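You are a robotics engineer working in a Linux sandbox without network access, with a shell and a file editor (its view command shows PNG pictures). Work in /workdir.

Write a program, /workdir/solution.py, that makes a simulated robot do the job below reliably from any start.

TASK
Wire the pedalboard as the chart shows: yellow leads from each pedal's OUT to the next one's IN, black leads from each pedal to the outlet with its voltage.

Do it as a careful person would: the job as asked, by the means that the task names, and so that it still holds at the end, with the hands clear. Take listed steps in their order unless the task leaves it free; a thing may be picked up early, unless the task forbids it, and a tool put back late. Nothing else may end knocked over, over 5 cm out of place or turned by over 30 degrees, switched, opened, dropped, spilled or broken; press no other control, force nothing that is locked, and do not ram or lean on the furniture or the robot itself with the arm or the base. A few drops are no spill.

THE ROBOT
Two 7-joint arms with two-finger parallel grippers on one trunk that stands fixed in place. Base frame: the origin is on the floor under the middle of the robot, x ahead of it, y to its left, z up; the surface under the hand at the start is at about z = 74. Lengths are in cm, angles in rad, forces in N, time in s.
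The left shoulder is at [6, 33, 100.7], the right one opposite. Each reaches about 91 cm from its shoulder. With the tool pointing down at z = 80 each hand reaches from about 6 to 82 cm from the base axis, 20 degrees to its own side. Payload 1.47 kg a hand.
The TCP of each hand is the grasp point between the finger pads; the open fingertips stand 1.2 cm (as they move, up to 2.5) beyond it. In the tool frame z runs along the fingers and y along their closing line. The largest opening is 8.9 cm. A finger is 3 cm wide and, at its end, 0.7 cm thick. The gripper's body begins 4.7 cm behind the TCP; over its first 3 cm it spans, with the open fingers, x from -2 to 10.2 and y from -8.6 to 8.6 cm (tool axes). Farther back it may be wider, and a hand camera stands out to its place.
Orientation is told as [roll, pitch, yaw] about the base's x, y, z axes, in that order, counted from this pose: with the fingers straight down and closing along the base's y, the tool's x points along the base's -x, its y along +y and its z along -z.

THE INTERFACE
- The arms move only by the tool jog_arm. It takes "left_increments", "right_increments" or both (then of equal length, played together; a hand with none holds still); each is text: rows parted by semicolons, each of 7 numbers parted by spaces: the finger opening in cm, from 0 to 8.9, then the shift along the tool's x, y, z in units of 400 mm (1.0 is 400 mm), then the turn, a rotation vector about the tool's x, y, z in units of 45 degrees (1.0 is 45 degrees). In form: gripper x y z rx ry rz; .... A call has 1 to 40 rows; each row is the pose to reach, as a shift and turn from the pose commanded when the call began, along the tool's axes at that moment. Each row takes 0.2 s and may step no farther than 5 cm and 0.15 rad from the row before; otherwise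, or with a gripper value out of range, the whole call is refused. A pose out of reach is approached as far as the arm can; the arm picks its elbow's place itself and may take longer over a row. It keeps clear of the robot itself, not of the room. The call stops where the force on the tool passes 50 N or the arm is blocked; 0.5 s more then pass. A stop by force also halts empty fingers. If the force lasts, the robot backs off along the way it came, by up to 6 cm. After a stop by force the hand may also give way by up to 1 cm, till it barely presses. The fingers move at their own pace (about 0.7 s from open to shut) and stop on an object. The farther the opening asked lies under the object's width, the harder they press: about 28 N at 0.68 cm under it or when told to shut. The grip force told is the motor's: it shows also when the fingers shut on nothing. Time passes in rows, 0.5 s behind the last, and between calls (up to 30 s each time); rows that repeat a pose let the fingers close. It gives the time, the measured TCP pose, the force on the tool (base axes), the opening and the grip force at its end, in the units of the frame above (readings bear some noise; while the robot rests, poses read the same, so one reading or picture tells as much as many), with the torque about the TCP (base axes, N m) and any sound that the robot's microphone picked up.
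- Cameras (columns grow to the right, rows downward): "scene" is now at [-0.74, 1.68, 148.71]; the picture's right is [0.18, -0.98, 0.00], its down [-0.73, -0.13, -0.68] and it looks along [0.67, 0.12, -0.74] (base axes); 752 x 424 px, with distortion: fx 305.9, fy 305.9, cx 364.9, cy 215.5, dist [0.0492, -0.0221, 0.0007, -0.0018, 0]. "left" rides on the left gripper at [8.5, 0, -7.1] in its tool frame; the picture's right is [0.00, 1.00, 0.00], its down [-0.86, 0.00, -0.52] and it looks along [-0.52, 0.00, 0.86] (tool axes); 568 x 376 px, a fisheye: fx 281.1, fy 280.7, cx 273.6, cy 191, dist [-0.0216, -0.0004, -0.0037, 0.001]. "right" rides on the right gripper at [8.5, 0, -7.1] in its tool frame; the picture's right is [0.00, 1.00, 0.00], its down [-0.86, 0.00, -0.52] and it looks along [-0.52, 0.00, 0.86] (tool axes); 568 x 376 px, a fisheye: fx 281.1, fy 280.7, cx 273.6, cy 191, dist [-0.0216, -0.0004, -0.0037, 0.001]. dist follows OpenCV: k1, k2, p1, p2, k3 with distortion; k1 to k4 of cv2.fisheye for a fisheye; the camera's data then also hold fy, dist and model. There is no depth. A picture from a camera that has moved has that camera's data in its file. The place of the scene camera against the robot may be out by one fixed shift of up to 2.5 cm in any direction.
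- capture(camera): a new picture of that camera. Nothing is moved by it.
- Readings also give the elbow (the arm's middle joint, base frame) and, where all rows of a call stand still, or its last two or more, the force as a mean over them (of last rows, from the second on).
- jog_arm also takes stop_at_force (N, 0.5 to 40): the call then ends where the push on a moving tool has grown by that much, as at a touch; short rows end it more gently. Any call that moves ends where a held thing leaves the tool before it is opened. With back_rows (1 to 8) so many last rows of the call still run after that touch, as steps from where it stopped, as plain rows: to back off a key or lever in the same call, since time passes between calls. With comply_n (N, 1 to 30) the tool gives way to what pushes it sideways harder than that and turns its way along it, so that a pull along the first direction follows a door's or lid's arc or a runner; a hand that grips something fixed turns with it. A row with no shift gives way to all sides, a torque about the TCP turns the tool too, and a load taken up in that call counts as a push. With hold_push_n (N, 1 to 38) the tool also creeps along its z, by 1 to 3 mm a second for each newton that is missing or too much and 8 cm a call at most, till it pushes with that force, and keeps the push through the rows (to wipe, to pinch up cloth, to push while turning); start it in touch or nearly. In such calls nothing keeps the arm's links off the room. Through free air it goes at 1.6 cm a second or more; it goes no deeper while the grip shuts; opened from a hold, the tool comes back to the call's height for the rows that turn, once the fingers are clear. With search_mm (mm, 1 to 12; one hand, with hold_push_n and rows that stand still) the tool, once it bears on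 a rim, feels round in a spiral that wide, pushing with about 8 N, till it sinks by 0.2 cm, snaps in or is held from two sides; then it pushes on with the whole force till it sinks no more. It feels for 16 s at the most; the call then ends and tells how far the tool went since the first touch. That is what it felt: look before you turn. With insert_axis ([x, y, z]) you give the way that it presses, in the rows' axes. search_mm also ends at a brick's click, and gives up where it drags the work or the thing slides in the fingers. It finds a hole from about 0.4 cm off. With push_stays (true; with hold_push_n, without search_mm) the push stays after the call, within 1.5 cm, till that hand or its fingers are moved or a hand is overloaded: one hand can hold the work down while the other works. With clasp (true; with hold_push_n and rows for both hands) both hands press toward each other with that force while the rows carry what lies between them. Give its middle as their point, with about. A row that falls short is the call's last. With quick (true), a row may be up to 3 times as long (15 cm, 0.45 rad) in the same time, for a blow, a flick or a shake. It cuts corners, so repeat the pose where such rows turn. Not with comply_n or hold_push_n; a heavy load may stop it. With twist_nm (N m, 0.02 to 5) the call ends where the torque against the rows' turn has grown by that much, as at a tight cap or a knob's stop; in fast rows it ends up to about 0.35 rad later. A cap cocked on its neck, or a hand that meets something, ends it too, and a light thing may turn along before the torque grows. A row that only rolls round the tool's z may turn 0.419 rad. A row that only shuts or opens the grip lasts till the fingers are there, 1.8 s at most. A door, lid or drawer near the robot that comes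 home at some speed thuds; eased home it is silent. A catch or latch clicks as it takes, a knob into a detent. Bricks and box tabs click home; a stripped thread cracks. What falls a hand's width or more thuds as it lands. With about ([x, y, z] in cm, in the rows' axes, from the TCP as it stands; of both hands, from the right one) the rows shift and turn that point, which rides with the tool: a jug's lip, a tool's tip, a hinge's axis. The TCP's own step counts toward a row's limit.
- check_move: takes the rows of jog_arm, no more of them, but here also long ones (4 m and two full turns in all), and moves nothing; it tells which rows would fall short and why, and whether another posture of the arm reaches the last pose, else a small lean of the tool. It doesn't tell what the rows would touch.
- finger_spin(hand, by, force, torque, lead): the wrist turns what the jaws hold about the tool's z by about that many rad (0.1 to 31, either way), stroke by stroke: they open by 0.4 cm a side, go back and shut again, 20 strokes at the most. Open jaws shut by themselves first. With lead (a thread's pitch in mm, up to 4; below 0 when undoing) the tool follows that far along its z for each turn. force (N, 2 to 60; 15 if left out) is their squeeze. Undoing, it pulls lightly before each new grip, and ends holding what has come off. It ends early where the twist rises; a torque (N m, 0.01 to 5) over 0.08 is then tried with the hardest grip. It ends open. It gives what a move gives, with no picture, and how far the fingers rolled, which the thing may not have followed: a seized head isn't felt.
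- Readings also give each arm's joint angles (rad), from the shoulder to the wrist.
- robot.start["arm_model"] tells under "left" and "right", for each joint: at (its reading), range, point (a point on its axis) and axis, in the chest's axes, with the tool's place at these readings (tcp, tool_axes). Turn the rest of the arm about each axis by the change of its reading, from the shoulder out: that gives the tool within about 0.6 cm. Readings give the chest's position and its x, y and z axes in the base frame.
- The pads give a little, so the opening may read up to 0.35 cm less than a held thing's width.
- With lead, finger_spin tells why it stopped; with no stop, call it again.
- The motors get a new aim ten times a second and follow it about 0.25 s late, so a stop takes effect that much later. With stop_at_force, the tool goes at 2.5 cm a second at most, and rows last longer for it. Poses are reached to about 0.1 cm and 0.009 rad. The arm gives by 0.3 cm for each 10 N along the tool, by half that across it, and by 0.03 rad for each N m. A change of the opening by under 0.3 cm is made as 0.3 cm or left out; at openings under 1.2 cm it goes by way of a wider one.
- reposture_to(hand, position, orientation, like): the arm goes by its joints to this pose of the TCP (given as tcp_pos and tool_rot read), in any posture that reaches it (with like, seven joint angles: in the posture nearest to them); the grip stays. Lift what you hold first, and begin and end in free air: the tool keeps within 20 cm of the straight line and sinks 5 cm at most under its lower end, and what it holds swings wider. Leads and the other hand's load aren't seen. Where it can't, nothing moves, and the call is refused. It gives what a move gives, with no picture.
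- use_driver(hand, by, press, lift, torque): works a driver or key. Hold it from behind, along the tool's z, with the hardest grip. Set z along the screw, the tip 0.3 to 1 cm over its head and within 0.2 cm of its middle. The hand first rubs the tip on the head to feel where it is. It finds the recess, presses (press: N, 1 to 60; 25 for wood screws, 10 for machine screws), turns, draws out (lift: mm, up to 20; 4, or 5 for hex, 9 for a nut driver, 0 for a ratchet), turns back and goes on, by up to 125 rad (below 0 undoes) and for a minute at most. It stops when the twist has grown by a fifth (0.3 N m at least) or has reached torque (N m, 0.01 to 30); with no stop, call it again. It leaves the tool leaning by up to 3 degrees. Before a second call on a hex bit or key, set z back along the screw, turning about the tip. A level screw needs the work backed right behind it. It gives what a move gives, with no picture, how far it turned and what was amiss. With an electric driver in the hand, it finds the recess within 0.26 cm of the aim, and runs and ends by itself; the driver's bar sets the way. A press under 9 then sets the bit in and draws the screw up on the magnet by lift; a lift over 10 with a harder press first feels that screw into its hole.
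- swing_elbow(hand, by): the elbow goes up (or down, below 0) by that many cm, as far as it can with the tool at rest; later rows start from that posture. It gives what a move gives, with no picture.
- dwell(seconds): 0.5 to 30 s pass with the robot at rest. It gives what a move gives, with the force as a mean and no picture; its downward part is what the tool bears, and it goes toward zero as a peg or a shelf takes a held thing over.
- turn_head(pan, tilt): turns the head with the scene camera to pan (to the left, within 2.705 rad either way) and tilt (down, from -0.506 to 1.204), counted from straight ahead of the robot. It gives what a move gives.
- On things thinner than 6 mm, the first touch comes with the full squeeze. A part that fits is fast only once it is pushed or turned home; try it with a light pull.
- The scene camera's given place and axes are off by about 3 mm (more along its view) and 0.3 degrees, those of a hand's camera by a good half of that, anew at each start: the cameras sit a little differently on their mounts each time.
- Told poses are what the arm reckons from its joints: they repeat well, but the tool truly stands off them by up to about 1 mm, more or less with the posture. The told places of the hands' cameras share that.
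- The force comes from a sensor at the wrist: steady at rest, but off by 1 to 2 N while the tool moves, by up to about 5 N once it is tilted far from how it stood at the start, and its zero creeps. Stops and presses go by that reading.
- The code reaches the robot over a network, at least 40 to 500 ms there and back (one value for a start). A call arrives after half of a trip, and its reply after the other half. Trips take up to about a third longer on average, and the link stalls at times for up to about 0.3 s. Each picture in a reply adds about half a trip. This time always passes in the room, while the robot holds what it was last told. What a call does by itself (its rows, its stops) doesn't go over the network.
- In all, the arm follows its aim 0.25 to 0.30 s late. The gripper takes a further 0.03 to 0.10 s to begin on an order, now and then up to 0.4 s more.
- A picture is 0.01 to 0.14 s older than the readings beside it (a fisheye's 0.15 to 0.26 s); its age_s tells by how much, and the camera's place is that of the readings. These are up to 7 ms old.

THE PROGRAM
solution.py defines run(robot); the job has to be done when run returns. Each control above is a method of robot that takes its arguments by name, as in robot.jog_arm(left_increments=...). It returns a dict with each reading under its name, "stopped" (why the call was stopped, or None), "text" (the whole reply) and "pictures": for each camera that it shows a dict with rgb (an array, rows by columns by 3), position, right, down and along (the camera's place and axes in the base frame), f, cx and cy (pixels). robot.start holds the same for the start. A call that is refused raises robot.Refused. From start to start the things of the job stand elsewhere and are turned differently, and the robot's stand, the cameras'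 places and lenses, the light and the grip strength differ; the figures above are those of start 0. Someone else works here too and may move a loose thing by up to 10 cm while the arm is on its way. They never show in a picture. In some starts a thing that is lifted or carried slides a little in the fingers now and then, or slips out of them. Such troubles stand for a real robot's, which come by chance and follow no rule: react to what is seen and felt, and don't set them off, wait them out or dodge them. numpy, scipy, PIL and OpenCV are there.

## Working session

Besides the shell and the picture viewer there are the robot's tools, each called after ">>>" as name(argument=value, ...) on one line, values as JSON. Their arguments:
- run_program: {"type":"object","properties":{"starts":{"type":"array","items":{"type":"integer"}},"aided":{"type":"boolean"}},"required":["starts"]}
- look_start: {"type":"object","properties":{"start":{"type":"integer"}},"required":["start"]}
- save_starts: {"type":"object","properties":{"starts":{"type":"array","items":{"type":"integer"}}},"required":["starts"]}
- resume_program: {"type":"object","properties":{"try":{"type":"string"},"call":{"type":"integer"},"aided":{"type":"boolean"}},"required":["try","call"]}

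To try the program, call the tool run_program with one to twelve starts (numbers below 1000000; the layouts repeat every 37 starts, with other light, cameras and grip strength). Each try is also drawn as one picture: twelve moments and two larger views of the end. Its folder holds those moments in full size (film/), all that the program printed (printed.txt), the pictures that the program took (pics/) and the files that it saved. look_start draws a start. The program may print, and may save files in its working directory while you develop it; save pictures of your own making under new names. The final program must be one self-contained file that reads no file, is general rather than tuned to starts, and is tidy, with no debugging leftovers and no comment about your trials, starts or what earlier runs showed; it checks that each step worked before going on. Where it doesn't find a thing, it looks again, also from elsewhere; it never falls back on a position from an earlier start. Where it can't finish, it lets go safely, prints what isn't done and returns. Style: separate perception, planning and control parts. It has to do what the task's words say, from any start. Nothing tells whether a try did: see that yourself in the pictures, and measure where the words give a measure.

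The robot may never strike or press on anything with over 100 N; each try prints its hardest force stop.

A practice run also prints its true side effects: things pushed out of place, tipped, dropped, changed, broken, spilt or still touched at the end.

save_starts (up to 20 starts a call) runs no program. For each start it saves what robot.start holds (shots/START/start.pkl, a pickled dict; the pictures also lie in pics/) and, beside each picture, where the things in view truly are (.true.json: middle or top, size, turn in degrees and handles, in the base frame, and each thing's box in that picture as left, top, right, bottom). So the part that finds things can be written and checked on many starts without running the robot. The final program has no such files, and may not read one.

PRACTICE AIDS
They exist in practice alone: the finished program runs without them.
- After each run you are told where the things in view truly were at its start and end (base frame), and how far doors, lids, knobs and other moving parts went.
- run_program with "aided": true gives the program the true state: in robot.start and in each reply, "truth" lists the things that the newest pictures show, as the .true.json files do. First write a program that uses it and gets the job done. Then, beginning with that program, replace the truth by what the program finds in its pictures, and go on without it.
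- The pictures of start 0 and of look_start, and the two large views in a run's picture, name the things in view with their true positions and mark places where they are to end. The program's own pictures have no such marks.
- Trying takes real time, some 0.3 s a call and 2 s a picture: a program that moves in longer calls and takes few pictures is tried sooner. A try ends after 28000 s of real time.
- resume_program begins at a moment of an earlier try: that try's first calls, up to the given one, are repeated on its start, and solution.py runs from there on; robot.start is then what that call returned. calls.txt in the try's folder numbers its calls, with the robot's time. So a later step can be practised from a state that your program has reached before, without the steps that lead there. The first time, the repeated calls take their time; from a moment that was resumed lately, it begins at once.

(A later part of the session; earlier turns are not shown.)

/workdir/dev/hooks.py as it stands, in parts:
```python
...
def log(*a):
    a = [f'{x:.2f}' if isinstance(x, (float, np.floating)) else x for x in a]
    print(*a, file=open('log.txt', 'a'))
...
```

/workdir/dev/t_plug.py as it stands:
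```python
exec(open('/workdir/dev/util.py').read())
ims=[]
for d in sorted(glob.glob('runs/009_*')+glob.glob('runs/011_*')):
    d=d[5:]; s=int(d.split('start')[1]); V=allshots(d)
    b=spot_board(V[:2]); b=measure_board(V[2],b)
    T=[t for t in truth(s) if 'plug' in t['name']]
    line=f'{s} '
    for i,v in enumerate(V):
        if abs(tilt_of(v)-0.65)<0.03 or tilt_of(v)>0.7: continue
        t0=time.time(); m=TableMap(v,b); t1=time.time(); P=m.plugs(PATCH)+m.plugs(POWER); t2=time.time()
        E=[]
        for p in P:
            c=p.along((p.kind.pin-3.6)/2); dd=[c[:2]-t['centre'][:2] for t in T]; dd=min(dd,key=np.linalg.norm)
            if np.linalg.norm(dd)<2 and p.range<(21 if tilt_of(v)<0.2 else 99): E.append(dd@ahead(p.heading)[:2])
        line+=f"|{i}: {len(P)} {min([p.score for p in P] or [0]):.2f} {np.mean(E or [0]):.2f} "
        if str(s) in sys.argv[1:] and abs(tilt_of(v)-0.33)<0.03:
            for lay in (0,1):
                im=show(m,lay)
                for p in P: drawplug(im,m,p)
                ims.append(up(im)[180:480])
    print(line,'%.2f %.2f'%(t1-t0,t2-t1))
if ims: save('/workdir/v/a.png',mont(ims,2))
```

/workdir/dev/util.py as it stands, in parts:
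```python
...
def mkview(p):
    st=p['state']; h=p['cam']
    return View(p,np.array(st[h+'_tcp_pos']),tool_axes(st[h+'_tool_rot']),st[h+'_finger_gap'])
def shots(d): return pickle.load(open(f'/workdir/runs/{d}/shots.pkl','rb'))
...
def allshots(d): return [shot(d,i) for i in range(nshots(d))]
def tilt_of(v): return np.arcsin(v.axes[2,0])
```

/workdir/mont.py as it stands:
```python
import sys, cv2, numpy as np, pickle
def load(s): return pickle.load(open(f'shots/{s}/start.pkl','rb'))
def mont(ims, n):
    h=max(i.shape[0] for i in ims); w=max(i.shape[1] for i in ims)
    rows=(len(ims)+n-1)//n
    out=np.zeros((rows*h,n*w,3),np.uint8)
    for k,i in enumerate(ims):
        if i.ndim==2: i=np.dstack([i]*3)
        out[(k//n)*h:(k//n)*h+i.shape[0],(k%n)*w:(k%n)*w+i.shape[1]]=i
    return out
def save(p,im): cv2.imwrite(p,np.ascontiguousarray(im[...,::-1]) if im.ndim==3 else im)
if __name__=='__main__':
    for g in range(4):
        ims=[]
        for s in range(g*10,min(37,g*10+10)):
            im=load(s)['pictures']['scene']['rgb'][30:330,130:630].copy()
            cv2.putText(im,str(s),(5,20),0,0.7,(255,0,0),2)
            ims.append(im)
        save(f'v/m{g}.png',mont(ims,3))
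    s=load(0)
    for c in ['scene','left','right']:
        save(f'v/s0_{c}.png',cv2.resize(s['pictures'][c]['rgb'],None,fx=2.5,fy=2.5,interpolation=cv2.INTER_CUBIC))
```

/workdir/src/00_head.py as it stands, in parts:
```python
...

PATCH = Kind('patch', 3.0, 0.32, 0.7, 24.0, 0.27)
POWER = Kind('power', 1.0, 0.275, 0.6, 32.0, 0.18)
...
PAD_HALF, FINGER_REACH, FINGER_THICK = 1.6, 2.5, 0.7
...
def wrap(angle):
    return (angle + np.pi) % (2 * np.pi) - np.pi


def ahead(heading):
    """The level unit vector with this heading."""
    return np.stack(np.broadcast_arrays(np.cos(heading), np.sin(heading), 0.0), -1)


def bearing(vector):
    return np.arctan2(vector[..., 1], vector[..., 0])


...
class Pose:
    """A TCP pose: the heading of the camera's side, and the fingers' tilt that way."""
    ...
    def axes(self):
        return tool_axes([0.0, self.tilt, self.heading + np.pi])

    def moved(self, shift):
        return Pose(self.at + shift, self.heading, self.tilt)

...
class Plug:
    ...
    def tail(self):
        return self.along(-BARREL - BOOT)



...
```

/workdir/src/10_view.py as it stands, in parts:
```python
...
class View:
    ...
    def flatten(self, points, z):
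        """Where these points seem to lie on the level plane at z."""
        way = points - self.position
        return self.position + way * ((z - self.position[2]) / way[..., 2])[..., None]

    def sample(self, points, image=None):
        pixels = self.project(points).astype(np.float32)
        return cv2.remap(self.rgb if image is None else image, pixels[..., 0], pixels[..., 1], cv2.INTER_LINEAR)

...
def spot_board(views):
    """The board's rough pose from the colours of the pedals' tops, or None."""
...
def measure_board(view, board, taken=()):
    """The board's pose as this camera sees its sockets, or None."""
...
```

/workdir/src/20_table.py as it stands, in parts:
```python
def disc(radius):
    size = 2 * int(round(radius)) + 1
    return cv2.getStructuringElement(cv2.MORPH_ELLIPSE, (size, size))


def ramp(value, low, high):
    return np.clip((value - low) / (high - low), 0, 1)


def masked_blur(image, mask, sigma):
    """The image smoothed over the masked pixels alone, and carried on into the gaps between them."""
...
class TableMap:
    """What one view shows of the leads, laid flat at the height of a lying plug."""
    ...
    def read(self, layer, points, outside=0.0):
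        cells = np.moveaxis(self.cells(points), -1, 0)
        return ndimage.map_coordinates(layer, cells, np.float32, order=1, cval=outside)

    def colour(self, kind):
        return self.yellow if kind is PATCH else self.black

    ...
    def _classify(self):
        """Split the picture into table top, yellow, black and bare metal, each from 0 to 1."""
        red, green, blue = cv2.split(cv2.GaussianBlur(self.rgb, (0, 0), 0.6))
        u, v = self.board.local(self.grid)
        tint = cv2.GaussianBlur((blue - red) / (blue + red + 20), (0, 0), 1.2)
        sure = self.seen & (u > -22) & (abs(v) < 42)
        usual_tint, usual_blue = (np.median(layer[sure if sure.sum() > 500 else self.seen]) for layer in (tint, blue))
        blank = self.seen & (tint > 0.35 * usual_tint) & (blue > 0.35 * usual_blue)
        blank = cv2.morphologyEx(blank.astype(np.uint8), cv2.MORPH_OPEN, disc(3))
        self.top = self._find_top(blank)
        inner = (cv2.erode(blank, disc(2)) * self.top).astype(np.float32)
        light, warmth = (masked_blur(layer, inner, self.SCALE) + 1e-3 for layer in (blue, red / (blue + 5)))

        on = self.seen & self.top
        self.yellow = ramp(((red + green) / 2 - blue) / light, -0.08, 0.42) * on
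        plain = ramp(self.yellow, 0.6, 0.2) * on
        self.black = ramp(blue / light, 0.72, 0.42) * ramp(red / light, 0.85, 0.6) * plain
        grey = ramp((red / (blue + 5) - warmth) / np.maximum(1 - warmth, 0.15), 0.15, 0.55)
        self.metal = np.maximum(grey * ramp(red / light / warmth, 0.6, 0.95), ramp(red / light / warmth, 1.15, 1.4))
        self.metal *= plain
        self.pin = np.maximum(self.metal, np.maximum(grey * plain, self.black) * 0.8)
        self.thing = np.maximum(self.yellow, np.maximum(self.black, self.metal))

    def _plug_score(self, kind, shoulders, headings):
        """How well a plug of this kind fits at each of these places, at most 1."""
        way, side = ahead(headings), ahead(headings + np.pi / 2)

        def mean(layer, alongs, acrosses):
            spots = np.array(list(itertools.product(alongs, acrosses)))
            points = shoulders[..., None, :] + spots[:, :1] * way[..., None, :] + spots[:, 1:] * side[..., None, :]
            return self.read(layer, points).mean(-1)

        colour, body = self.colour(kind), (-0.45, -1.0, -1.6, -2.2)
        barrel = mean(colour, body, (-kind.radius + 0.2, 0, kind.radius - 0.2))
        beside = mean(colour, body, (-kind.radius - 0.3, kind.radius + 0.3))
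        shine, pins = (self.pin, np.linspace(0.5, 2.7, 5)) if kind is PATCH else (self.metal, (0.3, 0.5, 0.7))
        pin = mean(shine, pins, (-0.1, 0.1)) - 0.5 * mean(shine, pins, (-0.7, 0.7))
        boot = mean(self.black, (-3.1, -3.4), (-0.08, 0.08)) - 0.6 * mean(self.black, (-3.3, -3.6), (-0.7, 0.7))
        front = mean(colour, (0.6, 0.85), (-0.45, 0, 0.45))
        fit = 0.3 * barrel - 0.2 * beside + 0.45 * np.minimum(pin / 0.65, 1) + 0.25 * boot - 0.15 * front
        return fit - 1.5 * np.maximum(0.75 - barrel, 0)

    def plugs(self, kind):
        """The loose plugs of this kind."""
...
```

```bash
cd /workdir; python - <<'E'
s=open('src/20_table.py').read()
a=s.index("        light, warmth = (masked_blur"); b=s.index("    def _plug_score")
s=s[:a]+'''        light, warmth = (masked_blur(layer, inner, self.SCALE) + 1e-3 for layer in (green, red / (blue + 5)))

        on, bright = self.seen & self.top, green / light
        self.yellow = ramp(((red + green) / 2 - blue) / light, 0.0, 0.5) * on
        plain = ramp(self.yellow, 0.5, 0.1) * on
        grey = ramp(red / (blue + 5) / warmth, 1.1, 1.3) * plain
        self.black = ramp(bright, 0.78, 0.52) * plain
        self.metal = np.maximum(grey * ramp(bright, 0.62, 0.88), ramp(bright, 1.15, 1.35) * plain)
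        self.pin = np.maximum(self.metal, 0.8 * np.maximum(grey, self.black))
        self.thing = np.maximum(self.yellow, np.maximum(self.black, self.metal))

'''+s[b:]
s=s.replace("return fit - 1.5 * np.maximum(0.75 - barrel, 0)","return fit - 1.5 * np.maximum(0.75 - barrel, 0) - np.maximum(0.2 - pin, 0)")
s+='''
    def crowding(self, centre, heading, inner, outer):
        """The share of the two finger strips, from inner to outer beside this line, that is not bare table."""
        spots = np.array(list(itertools.product(np.linspace(-PAD_HALF, PAD_HALF, 17), np.linspace(inner, outer, 7))))
        spots = np.r_[spots, spots * [1, -1]]
        points = centre + spots[:, :1] * ahead(heading) + spots[:, 1:] * ahead(heading + np.pi / 2)
        return np.mean(self.read(self.thing, points) > 0.55)

    def room(self):
        """For each cell, how far it is from the nearest lead and from the table's edge."""
        taken = cv2.morphologyEx((np.maximum(self.yellow, self.black) > 0.55).astype(np.uint8), cv2.MORPH_OPEN, disc(1))
        top = np.pad(self.top.astype(np.uint8), 1)
        return (cv2.distanceTransform(1 - taken, cv2.DIST_L2, 3) / self.SCALE,
                cv2.distanceTransform(top, cv2.DIST_L2, 3)[1:-1, 1:-1] / self.SCALE)

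    def follow(self, kind, start, heading, plugs=()):
        """Follow a cord from start, by a beam search for a smooth path along its colour.

        Gives the path as far as the cord shows, and for each of the plugs the cost and the path of reaching it.
        """
        step, turns = 0.5, np.linspace(-0.45, 0.45, 11)
        evidence = np.maximum(self.colour(kind), 0.6 * (self.yellow if kind is POWER else self.black))
        misfit = np.where(self.seen & self.top, 1 - np.minimum(cv2.blur(evidence, (2, 2), anchor=(0, 0)) / 0.75, 1), 0.45)
        shifts = np.linspace(-0.4, 0.4, 5)
        paths = (self.view.flatten(start, self.Z) + shifts[:, None] * ahead(heading + np.pi / 2))[:, None]
        headings, bends, costs = np.full(5, float(heading)), np.zeros(5), shifts ** 2
        shown, gain, reached = paths[2], 0.0, [(np.inf, None)] * len(plugs)
        for count in range(1, int(1.25 * kind.cord / step)):
            parents, bend = np.repeat(np.arange(len(costs)), len(turns)), np.tile(turns, len(costs))
            way = headings[parents] + bend
            ends = paths[parents, -1] + step * ahead(way)
            cost = costs[parents] + self.read(misfit, ends, 0.45) + 2.0 * bend ** 2 + 2.0 * (bend - bends[parents]) ** 2
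            order = np.argsort(cost)
            keys = np.round(np.c_[ends[order, :2] / 0.25, way[order] / 0.15]) @ [1e7, 1e3, 1]
            kept = order[np.sort(np.unique(keys, return_index=True)[1])[:900]]
            paths = np.concatenate([paths[parents[kept]], ends[kept, None]], 1)
            headings, bends, costs = way[kept], bend[kept], cost[kept]
            if 0.35 * count - costs[0] > gain and count * step < 1.1 * kind.cord:
                shown, gain = paths[0], 0.35 * count - costs[0]
            for k, plug in enumerate(plugs):
                miss = np.linalg.norm(paths[:, -1, :2] - plug.tail[:2], axis=1)
                total = (costs + (miss / 0.6) ** 2 + (wrap(headings - plug.heading) / 0.6) ** 2
                         + ((count * step - kind.cord) / 3.5) ** 2)
                if total.min() < reached[k][0]:
                    reached[k] = total.min(), paths[total.argmin()]
        return shown, reached
'''
open('src/20_table.py','w').write(s)
E
cat > src/25_hand.py <<'E'
@dataclass
class Held:
    """A plug in the fingers: where its shoulder sits in the tool frame, and the tilt that keeps it level."""
    kind: Kind
    shoulder: np.ndarray
    tilt: float

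    @property
    def way(self):
        return np.array([np.cos(self.tilt), 0.0, np.sin(self.tilt)])

    def pose_for(self, shoulder, heading):
        """The TCP pose that puts the plug's shoulder there."""
        pose = Pose(shoulder, heading, self.tilt)
        return pose.moved(-pose.axes @ self.shoulder)


def measure_held(view, held):
    """How far ahead of and beside its expected place the held plug shows, and how clearly; None if it doesn't."""
    kind, scale = held.kind, 25
    along, across = np.meshgrid(np.arange(-1.6, kind.pin + 1.8, 1 / scale), np.arange(-1.6, 1.6, 1 / scale), indexing='ij')
    plane = held.shoulder + along[..., None] * held.way + across[..., None] * [0, 1, 0]
    red, _, blue = cv2.split(cv2.GaussianBlur(view.sample(view.tcp + plane @ view.axes.T), (0, 0), 1.0))
    tint = (blue - red) / (blue + red + 20)
    table = np.percentile(tint[along > 0.5], 60)
    solid = ramp(tint / max(table, 0.02), 0.75, 0.35).astype(np.float32)

    sight = (view.position - view.tcp) @ view.axes - held.shoulder
    height = np.linalg.norm(np.cross(sight, held.way))
    slant, tip_slant = sight @ held.way / height, (sight @ held.way - kind.pin) / height
    neck = kind.pin - kind.pin_radius
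    pin = np.hypot(np.maximum(along - neck, 0) / np.hypot(1, tip_slant), across) < kind.pin_radius
    barrel = np.hypot(np.maximum(along, 0) / slant, across) < kind.radius
    depth = ndimage.distance_transform_edt(pin | barrel) - ndimage.distance_transform_edt(~(pin | barrel))
    rim = (abs(depth) < 0.22 * scale) & (along > -0.2)
    ends = np.where((along > neck - 0.2) | (along < 0.6), 2.5, 1.0)
    inside, outside = (rim & (depth > 0)) * ends, (rim & (depth < 0)) * ends
    kernel = (inside / inside.sum() - outside / outside.sum()).astype(np.float32)
    match = cv2.matchTemplate(solid, kernel[scale:-scale, scale // 2:-(scale // 2)], cv2.TM_CCORR)
    if match.max() < 0.3:
        return None
    row, column = ndimage.center_of_mass(np.maximum(match - 0.92 * match.max(), 0))
    return (row - scale) / scale, (column - scale // 2) / scale, match.max()
E
cat > dev/t_held.py <<'E'
exec(open('/workdir/dev/util.py').read())
for d,kind,idx in (('005_start0',PATCH,(2,4,6,8)),('007_start0',POWER,(0,3,6))):
    sh=shots(d); v=mkview(sh[idx[0]]); t=tilt_of(v)
    p=v.tcp+v.axes[:,2]*(v.tcp[2]-74-kind.radius)/np.cos(t)+2.0*ahead(bearing(v.axes[:,0]))
    H=Held(kind,v.axes.T@(p-v.tcp),t)
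    print(H.shoulder,[np.array(measure_held(mkview(sh[i]),H)) for i in idx])
E
python dev/t_held.py
cat >> dev/t_plug.py <<'E'
for d in sorted(glob.glob('runs/009_*')+glob.glob('runs/011_*')):
    d=d[5:]; V=allshots(d); b=spot_board(V[:2]); b=measure_board(V[2],b); line=d+' '
    for v in V:
        if abs(tilt_of(v)-0.33)>0.03: continue
        m=TableMap(v,b)
        for kind in (PATCH,POWER):
            P=m.plugs(kind); line+=f' |{kind.name[:2]} '
            for p in P:
                if p.range>46: continue
                Q=[q for q in P if q is not p]; t0=time.time()
                sh,R=m.follow(kind,p.tail,p.heading+np.pi,Q); c=np.array([r[0] for r in R]+[99,99]); k=c.argsort()
                line+='%.0f/%.0f(%.0f) '%(c[k[0]],min(c[k[1]],99),len(R[k[0]][1])/2 if c[k[0]]<99 else 0)
    print(line, '%.2f'%(time.time()-t0))
E
python dev/t_plug.py | cut -c1-260
```

```text
[1.99 0.   2.3 ] [array([ 0.04, -0.05,  0.73]), array([-0.  , -0.02,  0.76]), array([ 0.01, -0.08,  0.61]), array([-0.05, -0.08,  0.53])]
[1.99 0.   2.32] [array([-0.25, -0.05,  0.64]), array([-0.07, -0.03,  0.72]), array([-0.08,  0.02,  0.55])]
1 |0: 4 0.72 -0.36 |1: 8 0.55 0.10 |3: 10 0.67 -0.26 |4: 3 0.80 -0.08 |6: 9 0.63 0.26 |7: 5 0.57 -0.22 |8: 2 0.87 0.00  0.05 0.04
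12 |0: 6 0.62 0.04 |1: 7 0.54 1.32 |3: 10 0.76 0.06 |4: 4 0.94 -0.07 |5: 7 0.75 0.03 |7: 8 0.59 0.35 |8: 3 0.81 0.03 |9: 6 0.85 0.34  0.05 0.10
13 |0: 8 0.79 -0.01 |1: 10 0.69 0.18 |3: 10 0.72 -0.09 |4: 3 0.74 -0.16 |6: 10 0.54 0.11 |7: 2 0.83 -0.45 |8: 6 0.85 0.00  0.05 0.11
16 |0: 4 0.95 0.01 |1: 5 0.67 0.21 |3: 9 0.72 -0.05 |4: 3 0.95 -0.25 |5: 5 0.61 -0.09 |7: 8 0.81 0.28 |8: 4 0.95 -0.14  0.05 0.06
17 |0: 5 0.72 0.03 |1: 7 0.59 0.36 |3: 9 0.71 0.05 |4: 3 0.91 -0.06 |6: 6 0.78 0.28 |7: 4 0.84 0.06  0.05 0.08
21 |0: 6 0.52 -0.16 |1: 5 0.66 0.79 |3: 7 0.59 -0.05 |4: 3 0.61 -0.13 |6: 8 0.68 0.11 |7: 3 0.67 -0.08  0.05 0.07
24 |0: 3 0.60 -0.01 |1: 6 0.89 0.10 |3: 8 0.87 -0.02 |4: 4 0.97 -0.01 |5: 6 0.71 0.03 |7: 7 0.66 0.09 |8: 2 0.99 -0.03 |9: 7 0.60 0.19  0.04 0.09
26 |0: 5 0.77 0.03 |1: 4 0.69 0.00 |3: 10 0.75 -0.15 |4: 5 0.78 0.19 |6: 10 0.52 0.54 |7: 2 0.94 -0.04  0.08 0.07
33 |0: 3 0.74 -0.05 |1: 2 0.79 0.17 |3: 10 0.73 -0.09 |4: 3 0.99 -0.23 |5: 4 0.89 -0.09 |7: 8 0.81 0.27 |8: 2 0.99 -0.05 |9: 6 0.89 0.00  0.04 0.06
009_start1  |pa 11/73(24) 3/99(25) 23/49(15) 3/99(26)  |po 78/99(4) 83/99(4) 3/99(30) 3/99(30)  |pa 3/99(26) 3/99(26) 2/99(26) 2/99(26)  |po 78/99(4) 3/17(32) 51/87(14) 3/23(32)  0.19
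011_start12  |pa 2/99(26) 2/99(26) 4/99(26) 4/99(26)  |po 12/25(25) 11/24(24) 4/11(32) 5/37(32)  |pa 4/99(26) 4/99(26)  |po 63/99(10) 52/86(9) 17/17(22) 53/64(9)  0.20
011_start13  |pa 2/99(26) 2/99(25) 3/99(25) 3/99(25)  |po 3/13(32) 7/30(32) 3/42(32) 8/63(32)  |pa 3/99(26) 3/99(26) 3/99(26) 3/99(26)  |po 9/56(31) 77/99(4) 38/99(12) 38/99(13)  0.20
011_start16  |pa 5/20(26) 5/17(26) 2/99(26) 2/99(26)  |po 83/99(4) 11/16(26) 17/25(20) 79/99(4)  |pa 2/99(26) 2/99(26) 3/99(27) 3/99(27)  |po 79/99(5) 15/16(26) 17/20(22) 17/19(23)  0.19
011_start17  |pa 2/87(26) 2/85(26) 4/99(25) 4/99(25)  |po 77/99(4) 38/40(14) 70/99(5)  |pa 3/99(26) 2/99(26) 3/99(27) 3/99(26)  |po 81/99(5) 78/99(5)  0.19
011_start21  |pa 2/99(26) 2/99(26) 99/99(0)  |po 54/60(8) 81/99(4) 70/80(10) 80/99(5)  |pa 4/99(26) 3/99(26) 2/50(26) 2/48(26)  |po 80/99(6) 27/31(22) 23/28(26) 84/99(4)  0.22
011_start24  |pa 2/99(26) 2/99(26) 11/99(24) 10/99(24)  |po 17/30(25) 81/99(4) 79/99(4) 47/99(10)  |pa 3/99(26) 2/20(26) 3/99(26) 2/22(26)  |po 62/84(10) 80/99(4) 99/99(0)  0.22
011_start26  |pa 2/79(26) 2/73(26) 6/18(25) 6/18(25)  |po 3/44(32) 2/65(32) 29/99(16) 81/99(4)  |pa 2/99(26) 2/99(26) 3/16(26) 3/17(26)  |po 7/99(32) 81/99(4) 79/99(4) 7/99(32)  0.19
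011_start33  |pa 2/99(26) 2/99(26) 4/21(26) 4/23(26)  |po 13/22(25) 11/20(25) 7/42(31) 7/10(31)  |pa 3/99(26) 3/99(26) 2/20(26) 2/23(26)  |po 7/99(30) 3/99(32) 3/84(32) 6/99(30)  0.19
```

```bash
cd /workdir; sed -i "s/PATCH = Kind('patch', 3.0, 0.32, 0.7, 24.0, 0.27)/PATCH = Kind('patch', 3.0, 0.32, 0.7, 25.5, 0.27)/" src/00_head.py; cat > dev/t_held.py <<'E'
exec(open('/workdir/dev/util.py').read())
def heldpic(view,held):
    kind,scale=held.kind,25
    along, across = np.meshgrid(np.arange(-1.6, 4.8, 1 / scale), np.arange(-1.6, 1.6, 1 / scale), indexing='ij')
    plane = held.shoulder + along[..., None] * held.way + across[..., None] * [0, 1, 0]
    im=view.sample(view.tcp + plane @ view.axes.T)
    red, _, blue = cv2.split(cv2.GaussianBlur(im, (0, 0), 1.0))
    tint = (blue - red) / (blue + red + 20); table = np.percentile(tint[along > 0.5], 60)
    solid = ramp(tint / max(table, 0.02), 0.75, 0.35)
    r=measure_held(view,held); im=cv2.resize(np.hstack([im,np.dstack([solid*255]*3)]).astype(np.uint8),None,fx=1.5,fy=1.5)
    if r:
        for a in (0,kind.pin): cv2.circle(im,(int((r[1]+1.6)*37.5),int((r[0]+a+1.6)*37.5)),2,(255,0,0),-1)
    return im[::-1]
if __name__=='__main__':
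  ims=[]
  for d,kind,idx in (('005_start0',PATCH,(2,4,6,8)),('007_start0',POWER,(0,3,6))):
    sh=shots(d); v=mkview(sh[idx[0]]); t=tilt_of(v)
    p=v.tcp+v.axes[:,2]*(v.tcp[2]-74-kind.radius)/np.cos(t)+2.0*ahead(bearing(v.axes[:,0]))
    H=Held(kind,v.axes.T@(p-v.tcp),t)
    print(H.shoulder,[np.array(measure_held(mkview(sh[i]),H)) for i in idx])
    ims+=[heldpic(mkview(sh[i]),H) for i in idx]
  save('v/a.png',mont(ims,7))
E
python dev/t_held.py
```

```text
[1.99 0.   2.3 ] [array([ 0.04, -0.05,  0.73]), array([-0.  , -0.02,  0.76]), array([ 0.01, -0.08,  0.61]), array([-0.05, -0.08,  0.53])]
[1.99 0.   2.32] [array([-0.25, -0.05,  0.64]), array([-0.07, -0.03,  0.72]), array([-0.08,  0.02,  0.55])]
```

View /workdir/v/a.png

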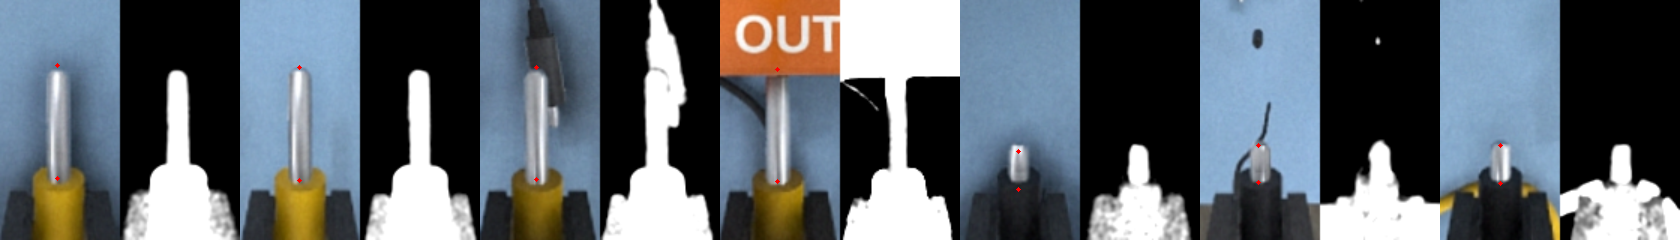

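```bash
cd /workdir; python - <<'E'
s=open('src/25_hand.py').read()
s=s[:s.index("def measure_held")]+'''def measure_held(view, held):
    """How far ahead of and beside its expected place the held plug shows, or None if it doesn't."""
    kind, scale = held.kind, 25
    steps = np.arange(-1.6, kind.pin + 1.8, 1 / scale)
    along, across = np.meshgrid(steps, np.arange(-1.6, 1.6, 1 / scale), indexing='ij')
    plane = held.shoulder + along[..., None] * held.way + across[..., None] * [0, 1, 0]
    red, green, blue = cv2.split(cv2.GaussianBlur(view.sample(view.tcp + plane @ view.axes.T), (0, 0), 1.0))
    tint = (blue - red) / (blue + red + 20)
    table_tint, light = (max(np.percentile(layer[along > 0.5], 60), 0.02) for layer in (tint, green))
    solid = np.maximum(ramp(tint / table_tint, 0.75, 0.35), ramp(green / light, 0.6, 0.4)).astype(np.float32)

    sight = (view.position - view.tcp) @ view.axes - held.shoulder
    slant = sight @ held.way / np.linalg.norm(np.cross(sight, held.way))
    pin = np.hypot(np.maximum(along - kind.pin + kind.pin_radius, 0), across) < kind.pin_radius
    shape = pin | (np.hypot(np.maximum(along, 0) / slant, across) < kind.radius)
    depth = ndimage.distance_transform_edt(shape) - ndimage.distance_transform_edt(~shape)
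    rim = (abs(depth) < 0.22 * scale) & (along > -0.2)
    inside, outside = rim & shape, rim & ~shape
    kernel = (inside / inside.sum() - outside / outside.sum()).astype(np.float32)
    match = cv2.matchTemplate(solid, kernel[scale:-scale, scale // 2:-(scale // 2)], cv2.TM_CCORR)
    row, column = ndimage.center_of_mass(np.maximum(match - 0.92 * match.max(), 1e-9))
    beside = (column - scale // 2) / scale

    strip = np.log(blue[:, abs(across[0] - beside) < 0.13].mean(1) + 0.15 * light)
    root = (row - scale) / scale - kind.pin_radius * slant
    edge = ndimage.gaussian_filter1d(strip, 0.08 * scale, order=1) * scale * (abs(steps - root) < 0.55)
    if match.max() < 0.25 or edge.max() < 1.2:
        return None
    return np.average(steps, weights=np.maximum(edge - 0.6 * edge.max(), 0)) + kind.pin_radius * slant, beside
'''
open('src/25_hand.py','w').write(s)
E
python dev/t_held.py
```

```text
[1.99 0.   2.3 ] [array([ 0.02, -0.06]), array([ 0.02, -0.02]), array([ 0.  , -0.08]), array([-0.01, -0.08])]
[1.99 0.   2.32] [array([ 0.07, -0.06]), array([ 0.04, -0.03]), array([0.07, 0.01])]
```

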